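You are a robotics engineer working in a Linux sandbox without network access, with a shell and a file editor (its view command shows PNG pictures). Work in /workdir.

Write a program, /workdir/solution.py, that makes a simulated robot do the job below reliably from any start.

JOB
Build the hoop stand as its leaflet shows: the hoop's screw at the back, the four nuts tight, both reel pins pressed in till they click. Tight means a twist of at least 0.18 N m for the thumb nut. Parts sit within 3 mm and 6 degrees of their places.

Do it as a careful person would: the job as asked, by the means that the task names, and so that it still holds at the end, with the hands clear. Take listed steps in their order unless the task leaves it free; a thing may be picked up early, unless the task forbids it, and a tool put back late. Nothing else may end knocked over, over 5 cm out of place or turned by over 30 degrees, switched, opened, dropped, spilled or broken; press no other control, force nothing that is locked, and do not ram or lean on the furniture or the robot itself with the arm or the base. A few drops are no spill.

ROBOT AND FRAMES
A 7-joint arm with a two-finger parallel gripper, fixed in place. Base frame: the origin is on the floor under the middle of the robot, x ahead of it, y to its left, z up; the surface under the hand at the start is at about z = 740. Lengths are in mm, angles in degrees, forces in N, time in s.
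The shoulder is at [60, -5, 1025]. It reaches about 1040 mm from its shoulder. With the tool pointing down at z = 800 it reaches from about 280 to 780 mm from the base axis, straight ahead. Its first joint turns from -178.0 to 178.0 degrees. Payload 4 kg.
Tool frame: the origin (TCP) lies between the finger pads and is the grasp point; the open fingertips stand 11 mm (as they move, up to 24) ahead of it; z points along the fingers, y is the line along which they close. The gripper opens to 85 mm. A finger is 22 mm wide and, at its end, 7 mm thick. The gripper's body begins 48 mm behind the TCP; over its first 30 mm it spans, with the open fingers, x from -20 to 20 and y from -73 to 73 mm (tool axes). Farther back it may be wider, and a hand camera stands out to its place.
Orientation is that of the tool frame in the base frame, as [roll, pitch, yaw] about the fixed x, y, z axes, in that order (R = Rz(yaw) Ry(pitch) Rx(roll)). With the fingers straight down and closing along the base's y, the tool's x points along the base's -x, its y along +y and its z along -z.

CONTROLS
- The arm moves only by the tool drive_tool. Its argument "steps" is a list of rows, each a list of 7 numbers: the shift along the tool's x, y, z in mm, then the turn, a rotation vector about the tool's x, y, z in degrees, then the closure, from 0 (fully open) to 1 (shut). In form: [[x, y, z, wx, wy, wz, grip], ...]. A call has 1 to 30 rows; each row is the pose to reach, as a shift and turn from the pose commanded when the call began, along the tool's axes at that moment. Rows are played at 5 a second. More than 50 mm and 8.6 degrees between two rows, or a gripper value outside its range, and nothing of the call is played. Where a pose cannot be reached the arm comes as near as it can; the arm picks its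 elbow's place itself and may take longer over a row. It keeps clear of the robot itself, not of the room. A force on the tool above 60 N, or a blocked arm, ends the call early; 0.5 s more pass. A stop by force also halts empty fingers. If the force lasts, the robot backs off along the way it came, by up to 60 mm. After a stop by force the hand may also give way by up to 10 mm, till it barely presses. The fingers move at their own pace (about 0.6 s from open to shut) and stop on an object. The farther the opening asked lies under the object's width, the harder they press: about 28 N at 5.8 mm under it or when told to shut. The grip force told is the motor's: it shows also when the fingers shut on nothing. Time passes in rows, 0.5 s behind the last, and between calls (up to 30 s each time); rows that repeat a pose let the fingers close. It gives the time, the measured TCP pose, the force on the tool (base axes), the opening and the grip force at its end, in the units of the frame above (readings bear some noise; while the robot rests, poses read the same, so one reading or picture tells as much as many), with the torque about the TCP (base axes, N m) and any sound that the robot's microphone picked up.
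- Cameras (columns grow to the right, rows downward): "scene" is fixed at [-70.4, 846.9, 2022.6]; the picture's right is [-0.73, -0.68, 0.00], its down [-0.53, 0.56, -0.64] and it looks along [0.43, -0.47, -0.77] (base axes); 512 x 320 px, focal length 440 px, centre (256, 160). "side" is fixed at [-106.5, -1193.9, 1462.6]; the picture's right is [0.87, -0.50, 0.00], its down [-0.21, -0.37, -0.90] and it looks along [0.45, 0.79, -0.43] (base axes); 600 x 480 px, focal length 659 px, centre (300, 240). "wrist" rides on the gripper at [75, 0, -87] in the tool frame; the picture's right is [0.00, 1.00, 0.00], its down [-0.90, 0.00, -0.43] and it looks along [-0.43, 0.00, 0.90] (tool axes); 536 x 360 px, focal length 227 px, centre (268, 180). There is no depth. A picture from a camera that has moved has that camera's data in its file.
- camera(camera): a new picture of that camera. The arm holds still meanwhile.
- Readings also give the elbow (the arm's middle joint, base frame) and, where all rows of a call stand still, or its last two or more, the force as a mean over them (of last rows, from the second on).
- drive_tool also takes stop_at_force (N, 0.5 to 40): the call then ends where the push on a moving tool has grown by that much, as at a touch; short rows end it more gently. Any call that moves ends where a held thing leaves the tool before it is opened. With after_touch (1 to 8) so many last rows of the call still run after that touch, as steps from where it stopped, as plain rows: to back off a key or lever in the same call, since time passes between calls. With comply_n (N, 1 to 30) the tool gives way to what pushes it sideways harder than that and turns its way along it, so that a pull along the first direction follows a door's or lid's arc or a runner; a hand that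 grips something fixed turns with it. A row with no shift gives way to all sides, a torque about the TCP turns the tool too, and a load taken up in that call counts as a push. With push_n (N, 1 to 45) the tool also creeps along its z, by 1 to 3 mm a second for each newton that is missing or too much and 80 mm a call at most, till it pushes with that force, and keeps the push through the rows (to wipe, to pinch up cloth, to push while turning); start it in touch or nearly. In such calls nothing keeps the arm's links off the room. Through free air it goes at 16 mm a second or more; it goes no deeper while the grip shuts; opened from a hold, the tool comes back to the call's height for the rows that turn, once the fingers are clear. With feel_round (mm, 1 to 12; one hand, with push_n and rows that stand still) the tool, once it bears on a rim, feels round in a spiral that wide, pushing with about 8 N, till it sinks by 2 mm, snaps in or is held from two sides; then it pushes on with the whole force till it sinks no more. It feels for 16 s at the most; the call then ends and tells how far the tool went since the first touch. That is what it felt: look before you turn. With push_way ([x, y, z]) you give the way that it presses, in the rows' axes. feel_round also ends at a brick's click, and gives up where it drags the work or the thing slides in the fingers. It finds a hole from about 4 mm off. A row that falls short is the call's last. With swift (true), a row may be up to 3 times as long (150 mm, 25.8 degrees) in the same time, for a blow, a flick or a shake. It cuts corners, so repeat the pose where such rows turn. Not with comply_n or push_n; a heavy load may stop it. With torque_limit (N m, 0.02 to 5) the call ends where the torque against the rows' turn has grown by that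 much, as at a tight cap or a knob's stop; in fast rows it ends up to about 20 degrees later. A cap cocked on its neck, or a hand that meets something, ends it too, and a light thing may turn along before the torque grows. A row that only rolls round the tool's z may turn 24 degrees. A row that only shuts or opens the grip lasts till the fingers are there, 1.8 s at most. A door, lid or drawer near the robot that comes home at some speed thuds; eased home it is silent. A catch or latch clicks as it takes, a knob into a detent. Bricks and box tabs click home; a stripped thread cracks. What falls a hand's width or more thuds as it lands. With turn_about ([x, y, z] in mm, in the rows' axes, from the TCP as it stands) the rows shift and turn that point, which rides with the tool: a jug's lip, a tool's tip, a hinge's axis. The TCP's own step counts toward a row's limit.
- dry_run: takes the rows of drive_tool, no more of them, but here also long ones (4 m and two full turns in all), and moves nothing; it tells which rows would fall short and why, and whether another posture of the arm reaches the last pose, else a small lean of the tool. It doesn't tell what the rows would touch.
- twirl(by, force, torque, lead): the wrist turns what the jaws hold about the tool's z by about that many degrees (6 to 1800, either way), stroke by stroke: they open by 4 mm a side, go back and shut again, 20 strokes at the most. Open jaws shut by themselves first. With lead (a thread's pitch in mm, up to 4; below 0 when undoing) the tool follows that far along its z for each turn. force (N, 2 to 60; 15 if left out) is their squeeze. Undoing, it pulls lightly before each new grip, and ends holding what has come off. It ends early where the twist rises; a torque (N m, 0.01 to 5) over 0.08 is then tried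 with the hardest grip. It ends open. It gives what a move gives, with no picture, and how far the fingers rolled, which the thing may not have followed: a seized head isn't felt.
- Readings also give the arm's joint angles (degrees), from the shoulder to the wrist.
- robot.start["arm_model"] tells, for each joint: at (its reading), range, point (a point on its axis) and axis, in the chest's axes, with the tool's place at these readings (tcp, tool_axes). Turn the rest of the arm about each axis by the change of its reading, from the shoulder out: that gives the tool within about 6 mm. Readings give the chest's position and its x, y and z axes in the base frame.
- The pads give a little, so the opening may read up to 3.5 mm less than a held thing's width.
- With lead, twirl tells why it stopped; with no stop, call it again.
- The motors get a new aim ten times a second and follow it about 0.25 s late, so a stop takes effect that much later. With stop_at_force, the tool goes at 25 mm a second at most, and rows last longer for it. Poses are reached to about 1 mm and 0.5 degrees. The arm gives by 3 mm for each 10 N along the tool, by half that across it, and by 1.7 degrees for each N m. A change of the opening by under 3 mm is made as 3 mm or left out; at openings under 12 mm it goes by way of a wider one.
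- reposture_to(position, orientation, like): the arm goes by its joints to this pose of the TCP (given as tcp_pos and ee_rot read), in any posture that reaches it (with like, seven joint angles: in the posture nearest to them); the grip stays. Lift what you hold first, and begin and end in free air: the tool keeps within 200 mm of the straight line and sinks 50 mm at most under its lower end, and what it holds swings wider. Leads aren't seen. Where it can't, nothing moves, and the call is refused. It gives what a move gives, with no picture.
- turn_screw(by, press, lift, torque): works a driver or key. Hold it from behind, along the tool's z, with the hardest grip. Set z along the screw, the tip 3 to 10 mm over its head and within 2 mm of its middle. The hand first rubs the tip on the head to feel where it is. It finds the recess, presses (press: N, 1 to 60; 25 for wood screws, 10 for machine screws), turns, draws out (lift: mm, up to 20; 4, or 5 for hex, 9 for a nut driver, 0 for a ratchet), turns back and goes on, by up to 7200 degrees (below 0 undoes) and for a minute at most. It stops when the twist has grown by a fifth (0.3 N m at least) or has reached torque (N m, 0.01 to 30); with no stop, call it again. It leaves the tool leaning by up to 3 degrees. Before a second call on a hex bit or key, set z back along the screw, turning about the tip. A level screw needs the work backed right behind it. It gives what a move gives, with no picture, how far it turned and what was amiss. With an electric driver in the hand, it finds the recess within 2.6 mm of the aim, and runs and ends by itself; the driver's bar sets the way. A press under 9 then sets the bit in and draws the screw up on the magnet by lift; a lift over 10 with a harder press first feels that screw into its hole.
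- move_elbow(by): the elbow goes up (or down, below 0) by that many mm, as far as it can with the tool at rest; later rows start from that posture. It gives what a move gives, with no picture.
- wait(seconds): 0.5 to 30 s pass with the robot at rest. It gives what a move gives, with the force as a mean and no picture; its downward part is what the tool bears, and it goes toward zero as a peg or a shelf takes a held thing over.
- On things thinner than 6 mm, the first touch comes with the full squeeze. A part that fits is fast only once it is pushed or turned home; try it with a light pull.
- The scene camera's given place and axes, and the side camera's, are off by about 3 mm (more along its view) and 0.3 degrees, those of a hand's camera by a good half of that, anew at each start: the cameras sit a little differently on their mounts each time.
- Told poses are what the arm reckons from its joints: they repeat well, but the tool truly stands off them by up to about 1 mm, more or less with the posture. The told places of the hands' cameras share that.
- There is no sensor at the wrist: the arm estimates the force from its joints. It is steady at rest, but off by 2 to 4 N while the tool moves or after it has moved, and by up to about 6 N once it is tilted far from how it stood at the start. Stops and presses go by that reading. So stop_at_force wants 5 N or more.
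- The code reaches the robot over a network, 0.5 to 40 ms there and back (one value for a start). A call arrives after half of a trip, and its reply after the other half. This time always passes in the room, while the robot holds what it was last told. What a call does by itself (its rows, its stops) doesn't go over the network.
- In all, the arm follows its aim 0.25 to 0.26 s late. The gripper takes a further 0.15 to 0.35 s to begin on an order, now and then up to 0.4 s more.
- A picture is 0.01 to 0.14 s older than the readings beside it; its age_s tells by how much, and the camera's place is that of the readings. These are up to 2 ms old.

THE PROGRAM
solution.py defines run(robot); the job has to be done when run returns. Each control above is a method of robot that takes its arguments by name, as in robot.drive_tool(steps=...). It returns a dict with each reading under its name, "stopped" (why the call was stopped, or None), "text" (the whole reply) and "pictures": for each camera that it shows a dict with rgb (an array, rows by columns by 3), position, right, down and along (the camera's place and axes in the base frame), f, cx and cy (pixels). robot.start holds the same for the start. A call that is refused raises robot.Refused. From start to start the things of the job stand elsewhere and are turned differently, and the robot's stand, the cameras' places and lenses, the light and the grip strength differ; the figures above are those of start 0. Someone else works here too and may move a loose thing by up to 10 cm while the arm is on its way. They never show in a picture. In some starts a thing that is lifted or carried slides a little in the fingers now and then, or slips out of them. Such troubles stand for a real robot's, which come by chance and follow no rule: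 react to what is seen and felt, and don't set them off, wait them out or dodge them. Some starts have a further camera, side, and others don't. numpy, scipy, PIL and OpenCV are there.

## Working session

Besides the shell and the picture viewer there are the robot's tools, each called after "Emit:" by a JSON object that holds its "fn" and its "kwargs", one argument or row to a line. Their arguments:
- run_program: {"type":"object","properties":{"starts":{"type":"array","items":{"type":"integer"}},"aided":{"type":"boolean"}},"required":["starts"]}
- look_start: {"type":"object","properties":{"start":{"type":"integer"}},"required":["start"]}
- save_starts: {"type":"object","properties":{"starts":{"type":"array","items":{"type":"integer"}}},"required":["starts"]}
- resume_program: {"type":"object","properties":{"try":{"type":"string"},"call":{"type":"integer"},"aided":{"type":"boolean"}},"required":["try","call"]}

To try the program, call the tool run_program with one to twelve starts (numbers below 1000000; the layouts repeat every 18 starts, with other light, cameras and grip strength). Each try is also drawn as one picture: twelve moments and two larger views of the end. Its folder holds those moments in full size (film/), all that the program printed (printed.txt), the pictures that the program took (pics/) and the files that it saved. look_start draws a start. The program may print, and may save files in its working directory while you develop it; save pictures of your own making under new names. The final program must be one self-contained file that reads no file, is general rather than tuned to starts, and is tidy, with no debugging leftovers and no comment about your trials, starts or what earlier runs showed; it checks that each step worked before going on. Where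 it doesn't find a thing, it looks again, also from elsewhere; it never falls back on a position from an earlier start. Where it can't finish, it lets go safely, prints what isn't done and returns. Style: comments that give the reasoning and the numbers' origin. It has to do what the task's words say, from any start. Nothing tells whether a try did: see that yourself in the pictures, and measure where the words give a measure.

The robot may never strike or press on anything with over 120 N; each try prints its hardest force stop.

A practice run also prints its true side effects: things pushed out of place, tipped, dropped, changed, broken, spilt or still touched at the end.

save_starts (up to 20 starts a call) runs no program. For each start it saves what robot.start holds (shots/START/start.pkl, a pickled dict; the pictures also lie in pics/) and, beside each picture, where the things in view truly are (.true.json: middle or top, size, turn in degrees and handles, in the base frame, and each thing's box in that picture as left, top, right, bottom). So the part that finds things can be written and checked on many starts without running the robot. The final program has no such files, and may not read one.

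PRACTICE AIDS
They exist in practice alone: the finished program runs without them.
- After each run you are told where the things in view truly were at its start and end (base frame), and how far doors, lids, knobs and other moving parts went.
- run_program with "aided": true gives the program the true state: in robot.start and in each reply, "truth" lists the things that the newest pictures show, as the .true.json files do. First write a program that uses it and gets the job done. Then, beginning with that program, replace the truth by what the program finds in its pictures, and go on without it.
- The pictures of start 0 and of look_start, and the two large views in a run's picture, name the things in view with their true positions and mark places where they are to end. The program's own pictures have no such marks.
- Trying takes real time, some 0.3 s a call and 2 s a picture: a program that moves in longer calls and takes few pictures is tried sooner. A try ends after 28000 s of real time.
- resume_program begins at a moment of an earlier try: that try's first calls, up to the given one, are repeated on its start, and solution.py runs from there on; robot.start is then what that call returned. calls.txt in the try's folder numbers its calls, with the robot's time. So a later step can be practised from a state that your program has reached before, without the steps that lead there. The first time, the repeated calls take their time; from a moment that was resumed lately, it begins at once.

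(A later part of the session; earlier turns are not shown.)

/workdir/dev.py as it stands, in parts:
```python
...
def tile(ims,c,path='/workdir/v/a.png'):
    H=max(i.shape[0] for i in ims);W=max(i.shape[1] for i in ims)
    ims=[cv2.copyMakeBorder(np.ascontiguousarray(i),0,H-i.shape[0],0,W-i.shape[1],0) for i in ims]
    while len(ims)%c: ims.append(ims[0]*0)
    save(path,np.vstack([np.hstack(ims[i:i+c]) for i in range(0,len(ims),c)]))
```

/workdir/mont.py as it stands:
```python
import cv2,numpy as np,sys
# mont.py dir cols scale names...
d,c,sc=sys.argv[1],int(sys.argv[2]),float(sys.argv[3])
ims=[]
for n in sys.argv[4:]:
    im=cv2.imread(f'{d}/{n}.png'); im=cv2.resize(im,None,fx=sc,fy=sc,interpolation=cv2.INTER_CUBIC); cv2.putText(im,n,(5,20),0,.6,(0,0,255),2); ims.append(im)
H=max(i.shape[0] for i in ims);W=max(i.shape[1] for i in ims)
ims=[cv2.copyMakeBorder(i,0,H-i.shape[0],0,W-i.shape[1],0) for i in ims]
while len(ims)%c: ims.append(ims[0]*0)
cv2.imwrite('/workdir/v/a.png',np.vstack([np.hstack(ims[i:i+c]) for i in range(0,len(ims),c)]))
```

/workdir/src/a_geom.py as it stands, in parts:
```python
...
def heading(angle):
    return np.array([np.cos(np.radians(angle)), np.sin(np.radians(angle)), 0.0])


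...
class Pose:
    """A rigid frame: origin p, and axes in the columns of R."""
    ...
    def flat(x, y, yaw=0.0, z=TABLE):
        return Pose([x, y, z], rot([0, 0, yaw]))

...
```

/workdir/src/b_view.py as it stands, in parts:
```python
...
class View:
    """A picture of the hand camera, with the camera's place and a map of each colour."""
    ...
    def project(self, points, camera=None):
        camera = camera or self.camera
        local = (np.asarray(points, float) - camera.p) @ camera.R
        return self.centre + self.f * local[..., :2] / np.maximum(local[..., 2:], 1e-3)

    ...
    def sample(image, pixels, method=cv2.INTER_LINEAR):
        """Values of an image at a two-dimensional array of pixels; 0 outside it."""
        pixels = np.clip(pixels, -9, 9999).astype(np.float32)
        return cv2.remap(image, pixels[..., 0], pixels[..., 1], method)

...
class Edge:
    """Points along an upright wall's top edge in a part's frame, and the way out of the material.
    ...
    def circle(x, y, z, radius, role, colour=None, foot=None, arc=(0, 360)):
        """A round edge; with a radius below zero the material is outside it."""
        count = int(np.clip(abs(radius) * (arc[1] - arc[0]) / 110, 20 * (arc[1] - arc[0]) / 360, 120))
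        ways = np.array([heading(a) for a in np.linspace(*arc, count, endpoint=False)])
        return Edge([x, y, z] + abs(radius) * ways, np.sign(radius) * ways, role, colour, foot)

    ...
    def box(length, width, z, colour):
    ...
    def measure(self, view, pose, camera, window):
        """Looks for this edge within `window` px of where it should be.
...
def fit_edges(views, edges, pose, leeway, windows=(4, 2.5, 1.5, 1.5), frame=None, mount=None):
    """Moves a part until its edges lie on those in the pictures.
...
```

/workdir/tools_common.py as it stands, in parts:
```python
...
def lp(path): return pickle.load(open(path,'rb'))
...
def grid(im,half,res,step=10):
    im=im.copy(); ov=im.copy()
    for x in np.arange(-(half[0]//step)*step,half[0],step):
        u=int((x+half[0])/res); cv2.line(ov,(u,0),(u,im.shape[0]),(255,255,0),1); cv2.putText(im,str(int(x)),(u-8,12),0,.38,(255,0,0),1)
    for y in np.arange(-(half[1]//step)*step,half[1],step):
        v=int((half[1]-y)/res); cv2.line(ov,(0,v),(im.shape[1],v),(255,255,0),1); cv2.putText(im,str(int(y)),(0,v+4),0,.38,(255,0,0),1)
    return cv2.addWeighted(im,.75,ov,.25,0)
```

View /workdir/v/a.png

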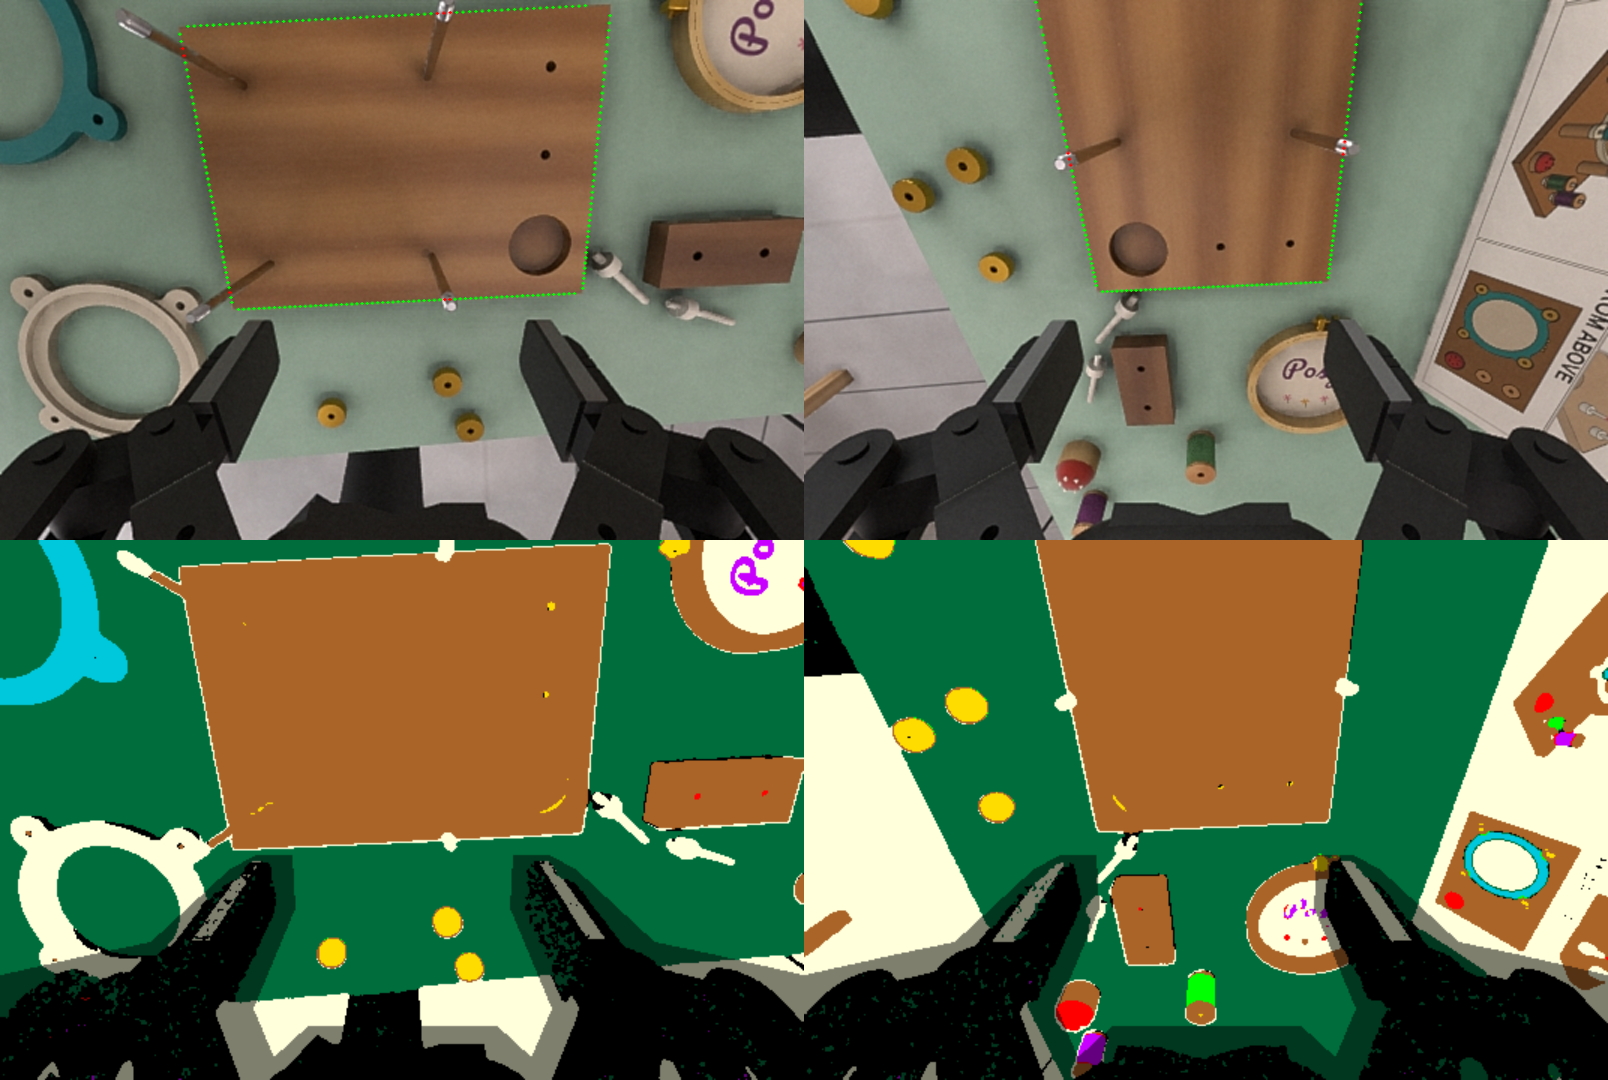

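```bash
cd /workdir; cut -c1-200 runs/007*/log.txt | sed 's/F \[[^]]*\]//; s/\[.mean.*//; s/ r \[[^]]*\]//' | awk 'NR<8 || NR>24'; python3 mont.py runs/007_start4 4 .8 seat0 seat1 hoop1 reel1 cush0 cush1 pin0 pin1 pin20 pin21 g55 g100
```

```text
c0 t 8.7 p [449.3, -37.7, 981.2]  w 85.2 0.1 j [-7.7, 8.8, -2.1, 110.7, 0.4, 50.6, -0.2]  
c1 t 13.6 p [551.7, 18.8, 922.9]  w 85.2 0.1 j [15.4, 31.7, 21.1, 88.6, -12.5, 61.9, -116.8]  
c2 t 18.6 p [467.4, -38.8, 893.1]  w 85.2 0.1 j [-13.1, 15.5, -8.9, 126.4, 8.2, 18.6, -7.9]  
c3 t 23.5 p [539.2, -112.0, 923.4]  w 85.2 0.0 j [-38.2, 37.4, -41.6, 87.3, 26.4, 64.8, 105.8]  
c4 t 28.4 p [419.3, -34.4, 927.9]  w 85.2 0.1 j [-14.8, 23.1, -12.6, 102.6, 5.0, 65.2, -5.0]  
seat1 t 32.1 p [372.9, 228.9, 827.7]  w 85.2 0.1 j [19.5, 31.5, -22.9, 114.5, 19.6, 37.7, -19.0]  
seat2 t 35.0 p [256.5, 257.1, 888.3]  w 85.2 0.0 j [31.8, 13.3, -26.8, 128.4, 16.1, 33.3, -34.3]  
pillar0 t 103.1 p [385.1, 399.5, 826.2]  w 85.2 0.0 j [40.2, 35.8, -14.8, 106.5, 20.1, 24.7, -17.8]  
pillar1 t 105.3 p [438.7, 465.3, 828.6]  w 85.2 0.1 j [47.3, 51.1, -7.2, 68.3, 6.5, 61.0, -4.3]  
pillar2 t 107.4 p [321.4, 461.3, 827.5]  w 85.2 0.1 j [57.3, 38.9, -5.9, 95.6, 8.2, 38.0, -16.8]  
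nut1 t 111.3 p [400.7, -40.8, 890.5]  w 85.2 0.1 j [1.6, 17.2, 10.7, 119.2, -4.3, 43.9, 4.9]  
nut2 t 113.5 p [335.4, 57.4, 888.3]  w 85.2 0.0 j [20.9, 6.4, 6.9, 135.6, 4.1, 30.8, -24.5]  
before t 118.3 p [419.7, -379.4, 900.8]  w 85.2 0.1 j [-31.6, 37.5, 25.4, 83.8, -16.8, 62.4, 15.1]  []
  err [-0.91  0.21 -0.23] [ 0.14 -0.28  0.  ]
  err [ 0.09 -0.59 -0.23] [-0.21  0.21 -0.  ]
  err [ 0.29 -0.49 -0.13] [ 0.14 -0.28  0.  ]
  err [0.19 0.71 0.27] [-0.21  0.21 -0.  ]
  err [-0.5   0.6  -0.58] [ 0.14 -0.28  0.  ]
  err [ 0.3  -0.5   0.62] [ 0.21 -0.07 -0.  ]
  err [-0.5   0.1  -0.38] [-0.14  0.28  0.  ]
  err [-0.2  -0.3   0.02] [-0.14  0.28  0.  ]
  err [ 0.7  -0.28  0.29] [ 0.28  0.   -0.  ]
  err [ 0.5  -0.18  0.29] [ 0.21 -0.07 -0.  ]
  err [-0.3   0.62 -0.31] [-0.14 -0.42  0.  ]
  err [-0.1  -0.48 -0.01] [-0.14  0.28 -0.1 ]
  err [-0.05  0.82  0.32] [-0.07  0.35  0.  ]
  err [-0.55 -0.18 -0.98] [-0.07 -0.35  0.  ]
  err [ 0.15 -0.28  0.52] [ 0.28 -0.14 -0.  ]
  err [0.75 0.12 0.02] [-0.07  0.21  0.  ]
g20 t 136.7 p [479.7, -400.6, 830.4]  w 68.4 0.1 j [-28.1, 39.8, 23.6, 100.1, -35.1, 25.7, 28.7]  
g40 t 139.8 p [479.7, -400.6, 830.4]  w 51.1 0.0 j [-28.1, 39.8, 23.6, 100.1, -35.1, 25.7, 28.7]  
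g55 t 142.9 p [479.7, -400.6, 830.4]  w 38.4 0.0 j [-28.1, 39.8, 23.6, 100.1, -35.1, 25.7, 28.7]  
g70 t 146.1 p [479.7, -400.6, 830.4]  w 25.2 0.1 j [-28.1, 39.8, 23.6, 100.1, -35.1, 25.7, 28.7]  
g80 t 149.2 p [479.7, -400.6, 830.4]  w 17.2 0.2 j [-28.1, 39.8, 23.6, 100.1, -35.1, 25.7, 28.7]  
g90 t 152.3 p [479.7, -400.6, 830.4]  w 8.8 0.1 j [-28.1, 39.8, 23.6, 100.1, -35.1, 25.7, 28.7]  
g100 t 155.5 p [479.7, -400.6, 830.4]  w 0.0 26.5 j [-28.1, 39.8, 23.6, 100.1, -35.1, 25.7, 28.7]  
sg100 t 160.7 p [400.0, -499.9, 999.5]  w 0.0 26.8 j [-37.6, 48.8, 50.1, 50.5, -35.2, 93.0, -46.3]  
sg70 t 163.9 p [400.1, -499.9, 999.5]  w 26.0 0.0 j [-37.6, 48.8, 50.1, 50.5, -35.2, 93.0, -46.3]  
sg40 t 167.0 p [400.0, -499.9, 999.5]  w 50.8 0.1 j [-37.6, 48.8, 50.1, 50.5, -35.2, 93.0, -46.3]  
sg0 t 170.2 p [400.0, -499.9, 999.5]  w 84.8 0.1 j [-37.6, 48.8, 50.1, 50.5, -35.2, 93.0, -46.3]  
sgx t 174.1 p [400.4, -500.6, 1000.7]  w 84.8 0.0 j [-42.8, 45.7, 34.1, 50.4, -23.8, 89.4, 38.5]  [ WARN:0@0.006] global loadsave.cpp:275 findDecoder imread_('runs/007_start4/seat0.png'): can't open/read file: check file path/integrity
Traceback (most recent call last):
  File "/workdir/mont.py", line 6, in <module>
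    im=cv2.imread(f'{d}/{n}.png'); im=cv2.resize(im,None,fx=sc,fy=sc,interpolation=cv2.INTER_CUBIC); cv2.putText(im,n,(5,20),0,.6,(0,0,255),2); ims.append(im)
                                      ~~~~~~~~~~^^^^^^^^^^^^^^^^^^^^^^^^^^^^^^^^^^^^^^^^^^^^^^^^^^^
cv2.error: OpenCV(4.12.0) /io/opencv/modules/imgproc/src/resize.cpp:4208: error: (-215:Assertion failed) !ssize.empty() in function 'resize'
```

View /workdir/v/a.png

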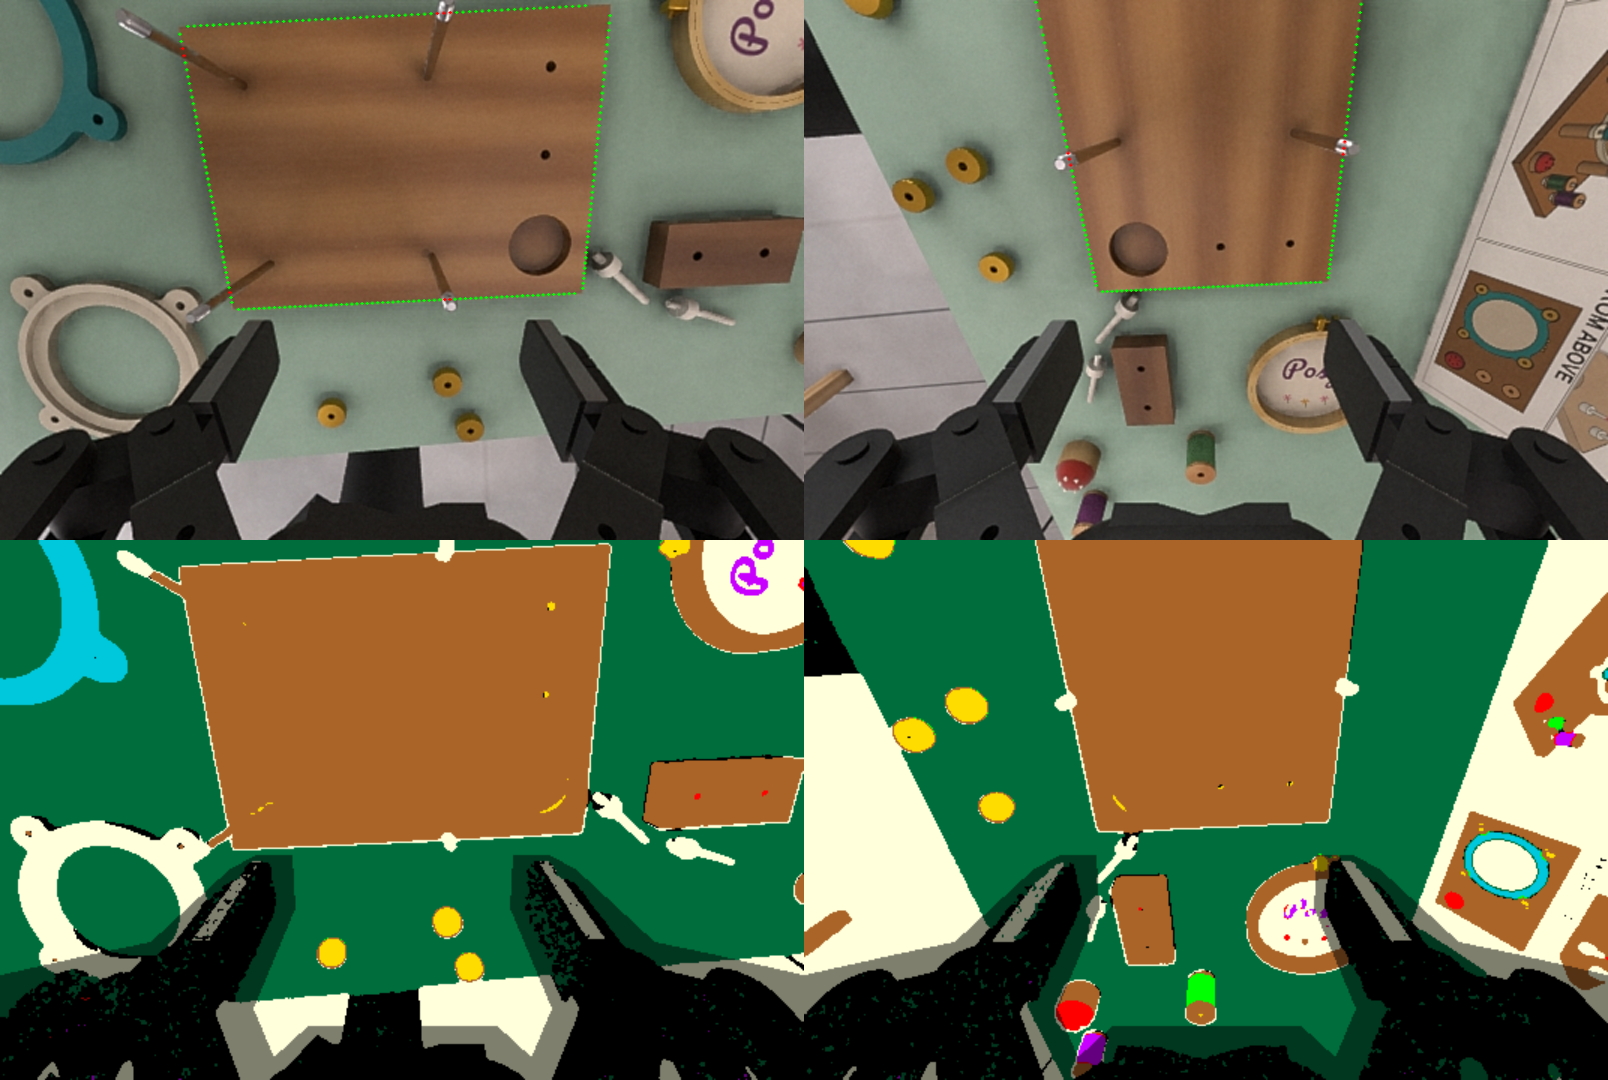

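```bash
cd /workdir; ls runs/007_start4/*.png | xargs -n1 basename | tr '\n' ' '; rm v/a.png; python3 mont.py runs/007_start4 4 .8 seat1 clamp0 hoop1 reel1 cush0 cush1 pin0 pin1 pin21 pin22 g55 g100
```

```text
c0.png c1.png c2.png c3.png c4.png clamp0.png clamp1.png clamp2.png cush0.png cush1.png cush2.png film.png g100.png g20.png g40.png g55.png g70.png g80.png g90.png hoop0.png hoop1.png hoop2.png nut1.png nut2.png pillar0.png pillar1.png pillar2.png pin0.png pin1.png pin2.png pin20.png pin21.png pin22.png reel0.png reel2.png seat1.png seat2.png sg0.png sg100.png sg40.png sg70.png sgx.png [ WARN:0@0.022] global loadsave.cpp:275 findDecoder imread_('runs/007_start4/reel1.png'): can't open/read file: check file path/integrity
Traceback (most recent call last):
  File "/workdir/mont.py", line 6, in <module>
    im=cv2.imread(f'{d}/{n}.png'); im=cv2.resize(im,None,fx=sc,fy=sc,interpolation=cv2.INTER_CUBIC); cv2.putText(im,n,(5,20),0,.6,(0,0,255),2); ims.append(im)
                                      ~~~~~~~~~~^^^^^^^^^^^^^^^^^^^^^^^^^^^^^^^^^^^^^^^^^^^^^^^^^^^
cv2.error: OpenCV(4.12.0) /io/opencv/modules/imgproc/src/resize.cpp:4208: error: (-215:Assertion failed) !ssize.empty() in function 'resize'
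```

View /workdir/v/a.png

```text
The path /workdir/v/a.png does not exist. Please provide a valid path.
```

```bash
cd /workdir; cat > t2.py <<'E'
from dev import *
d='runs/007_start4/'; T=lp(d+'truth.pkl'); b=T[0]
BE=[Edge.box(270,190,20,'wood'),Edge.circle(100,62,20,-3.3,'hole'),Edge.circle(100,8,20,-3.3,'hole')]
V=[View(lp(d+f'c{i}.pkl')['P']) for i in range(5)]
f=fit_edges(V,BE,Pose.flat(*b['centre'][:2],b['yaw']),[5,5,5,0,0,2],mount=np.zeros(6))
print(f.pose.p,f.pose.yaw,f.share,f.mount,f.spread)
pickle.dump((f.mount,f.pose.p[2]),open(d+'mount.pkl','wb'))
ims=[]
for n in ('seat1','hoop1','cush1','pin1','pin21','reel2'):
    ims.append(cv2.resize(lp(d+n+'.pkl')['P']['rgb'][:260,90:450],None,fx=1.6,fy=1.6,interpolation=cv2.INTER_CUBIC))
for n in ('g40','g70','g100'):
    ims.append(cv2.resize(np.clip(lp(d+n+'.pkl')['P']['rgb'][170:,90:450]*2.,0,255).astype(np.uint8),None,fx=1.6,fy=1.6,interpolation=cv2.INTER_CUBIC))
for n in ('sg0','sg70','sgx'):
    o=lp(d+n+'.pkl'); v=View(o['P']); P=Pose(o['tcp'],o['R'])
    u,w=np.meshgrid(np.arange(-144,144,.5),np.arange(-180,28,.5))
    X=P(np.stack([0*u,u,w] if n!='sgx' else [u,0*u,w],-1))
    im=np.clip(v.sample(v.rgb,v.project(X),cv2.INTER_CUBIC)*1.6,0,255).astype(np.uint8)
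    for k in range(-140,141,20): im[:,(k+144)*2]=im[:,(k+144)*2]//2+[100,100,0] if k else (255,0,0)
    for k in range(-160,21,20): im[(k+180)*2]=im[(k+180)*2]//2+[100,100,0] if k else (255,0,0)
    ims.append(im)
tile(ims,3)
E
python3 t2.py
```

```text
[508.82 -43.46 742.37] -88.89934759766544 0.9590336134453782 [ 0.    1.19  1.31 -0.02  0.02  0.13] [0.07 0.05 0.25 0.   0.   0.06 0.37 0.28 0.26 0.05 0.07 0.06]
```

View /workdir/v/a.png

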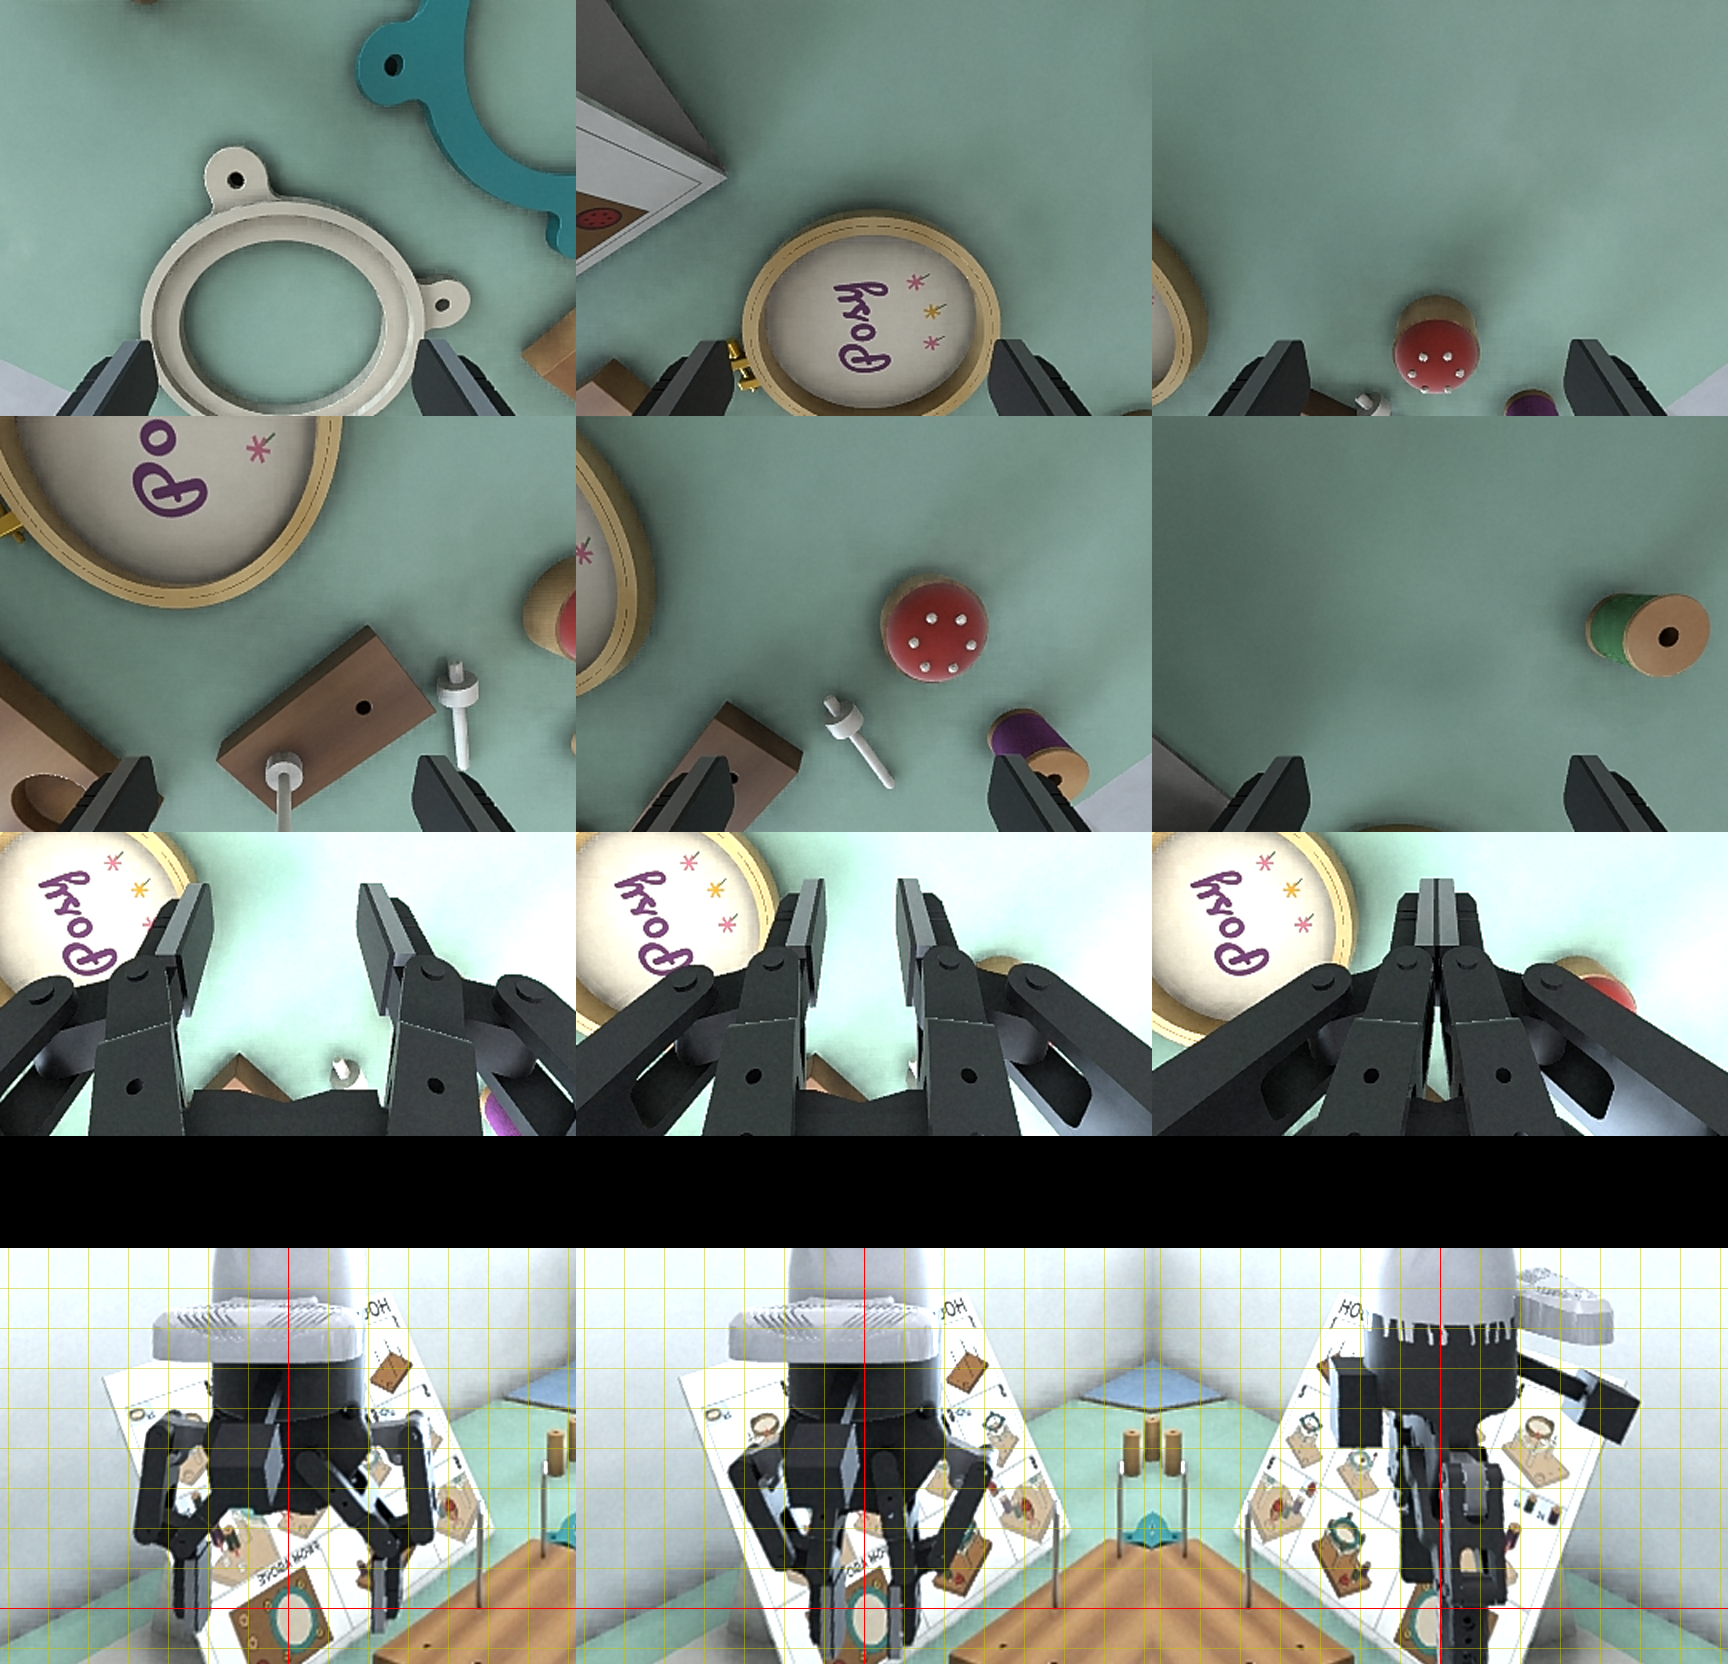

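```bash
cd /workdir; cat > t3.py <<'E'
from dev import *
from scipy.optimize import least_squares
d='runs/007_start4/'; T=lp(d+'truth.pkl'); mount,_=lp(d+'mount.pkl')
def VV(*ns): return [View(lp(d+n+'.pkl')['P'],mount) for n in ns]
def circ(V,x,y,z,r,role,col=None,foot=None,fixz=False,arc=(0,360)):
    p=np.array([x,y,z,r],float)
    for w in (4,2.5,1.5,1.5):
        E=Edge.circle(0,0,0,p[3],role,col,None if foot is None else foot-p[2],arc)
        M=[E.measure(v,Pose(p[:3]),v.camera,w) for v in V]; p0=p.copy()
        def res(q):
            out=[]
            for v,(pt,n,px,f) in zip(V,M):
                X=pt*[q[3]/p0[3],q[3]/p0[3],1]+q[:3]; 
                if foot is not None: X[pt[:,2]!=0,2]=foot
                out.append((((v.project(X)-px)*n).sum(1))[f])
            return np.r_[np.concatenate(out),(q[2]-z)*(100 if fixz else .01)]
        s=least_squares(res,p,loss='cauchy',f_scale=.4); p=s.x
    return np.r_[p[:2],p[2]-740,p[3],(abs(s.fun)<.6).mean(),len(s.fun)]
if __name__=='__main__':
  for nm,V,c,yaw in (('seat',VV('seat1','seat2','clamp0','c0'),[344,209],-85),('clamp',VV('clamp0','clamp1','clamp2'),[534,190],-88)):
    H=[]
    for k in range(4):
        p=np.r_[c,0]+heading(yaw+45+90*k)*84.85; h=circ(V,p[0],p[1],749,-3.5,'hole'); H.append(h[:2]); print(nm,'hole',h,'lug',circ(V,h[0],h[1],749,14,'outline','cream' if nm=='seat' else 'teal',740,arc=(yaw+45+90*k-70,yaw+45+90*k+70))[2:])
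    print(np.linalg.norm(np.diff(H+H[:1],axis=0),axis=1),np.mean(H,0))
    c=np.mean(H,0)
    if nm=='seat':
        print('outer',circ(V,*c,753,72,'outline','cream',740),'\ninner',circ(V,*c,749,-52,'outline','cream',740),'\nrim in',circ(V,*c,753,-67,'crease','cream'),circ(V,*c,753,73,'crease','cream'))
    else: print('outer',circ(V,*c,749,69,'outline','teal',740),'\ninner',circ(V,*c,749,-54,'outline','teal',740))
  V=VV('hoop0','hoop1','hoop2'); print('hoop',circ(V,545,-304,756,66,'outline','wood',740),circ(V,545,-304,756,-57,'outline','wood',742),circ(V,545,-304,756,-57,'outline','wood'))
  V=VV('pillar0','pillar1','pillar2'); print('pillar',circ(V,417,438,795,-3.5,'hole'),circ(V,417,438,795,12,'outline','wood',740))
  V=VV('nut1','nut2'); print('nut',circ(V,366,-37,754,-3.2,'hole'),circ(V,366,-37,754,12.5,'outline','brass',740))
  V=VV('reel0','reel2'); print('reel',circ(V,594,-516,782,-3.5,'hole'),circ(V,594,-516,782,16,'outline','wood',740))
  V=VV('cush0','cush1','cush2','pin21'); print('cush',circ(V,381,-413,762,22,'outline','wood+red',740),circ(V,381,-413,762,20,'outline','red'))
  V=VV('c0','c1','c2','c3','c4'); B=Pose.flat(508.82,-43.46,-88.9); print('recess',circ(V,*B([100,-56,22]),-23,'hole'),B([100,-56,22]),'hole',circ(V,*B([100,8,22]),-3.3,'hole'))
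  from tools_common import grid
  def orth(v,c,yaw,half,z,res):
    u,w=np.meshgrid(np.arange(-half[0],half[0],res)+res/2,np.arange(half[1],-half[1],-res)-res/2)
    im=np.clip(v.sample(v.rgb,v.project(Pose.flat(*c,yaw,z)(np.stack([u,w,0*u],-1))),cv2.INTER_CUBIC)*1.2,0,255).astype(np.uint8)
    return grid(im,half,res)
  tile([orth(VV('hoop0')[0],[545,-304],-15,(80,84),756,.2),orth(VV('pin20')[0],[360,-345],0,(80,84),746,.2),orth(VV('pin0')[0],[403,-265],-86,(80,50),765,.2),orth(VV('seat2')[0],[344,209],-85,(80,50),749,.2)],2)
E
python3 t3.py
```

```text
seat hole [409.02 153.71   9.67  -3.6    1.    81.  ] lug [ 9.93 13.71  0.95 58.  ]
seat hole [399.02 273.37   9.61  -3.55   1.    71.  ] lug [ 9.97 13.27  0.84 61.  ]
seat hole [279.18 263.13   9.    -3.58   1.    21.  ] lug [ 6.49 14.08  1.   19.  ]
seat hole [289.45 143.76   9.62  -3.52   1.    41.  ] lug [ 9.18 14.07  1.   24.  ]
[120.08 120.28 119.81 119.99] [344.17 208.49]
outer [344.27 208.34  13.77  74.1    0.94 218.  ] 
inner [344.15 208.2   10.44 -55.49   0.9  303.  ] 
rim in [344.26 208.37  13.75 -68.44   0.96 308.  ] [344.25 208.39  13.7   74.16   0.94 299.  ]
clamp hole [596.42 131.7    9.36  -3.69   1.    61.  ] lug [ 9.74 13.7   0.96 52.  ]
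clamp hole [591.72 251.9    9.42  -3.69   1.    61.  ] lug [ 9.36 13.67  0.97 39.  ]
clamp hole [471.55 247.33   9.22  -3.67   1.    41.  ] lug [ 8.7  14.04  0.97 35.  ]
clamp hole [476.08 127.     9.09  -3.63   1.    61.  ] lug [ 9.02 13.42  0.96 47.  ]
[120.29 120.26 120.42 120.43] [533.94 189.48]
outer [534.08 189.46   9.14  74.04   0.82 235.  ] 
inner [533.94 189.29   9.3  -58.47   0.87 353.  ]
hoop [ 544.23 -310.22   16.92   65.92    0.95  332.  ] [ 544.17 -310.26   16.69  -57.96    0.86  357.  ] [ 544.12 -310.27   16.63  -57.98    1.     74.  ]
pillar [417.25 438.37  55.98  -3.44   1.    61.  ] [417.41 437.91  55.01  11.94   0.97 118.  ]
nut [366.3  -36.93  15.01  -3.11   1.    41.  ] [365.55 -37.26  16.01  10.94   0.79  68.  ]
reel [ 594.63 -516.54   42.34   -3.82    1.     41.  ] [ 594.45 -516.15   42.16   15.85    0.86   99.  ]
cush [ 382.29 -413.15   27.18   21.07    0.71  265.  ] [ 382.04 -412.22   28.99   19.69    0.8   171.  ]
recess [ 454.9  -143.98   23.73  -22.71    1.    277.  ] [ 454.75 -144.52  762.  ] hole [ 518.69 -143.42   22.45   -3.26    1.     61.  ]
```

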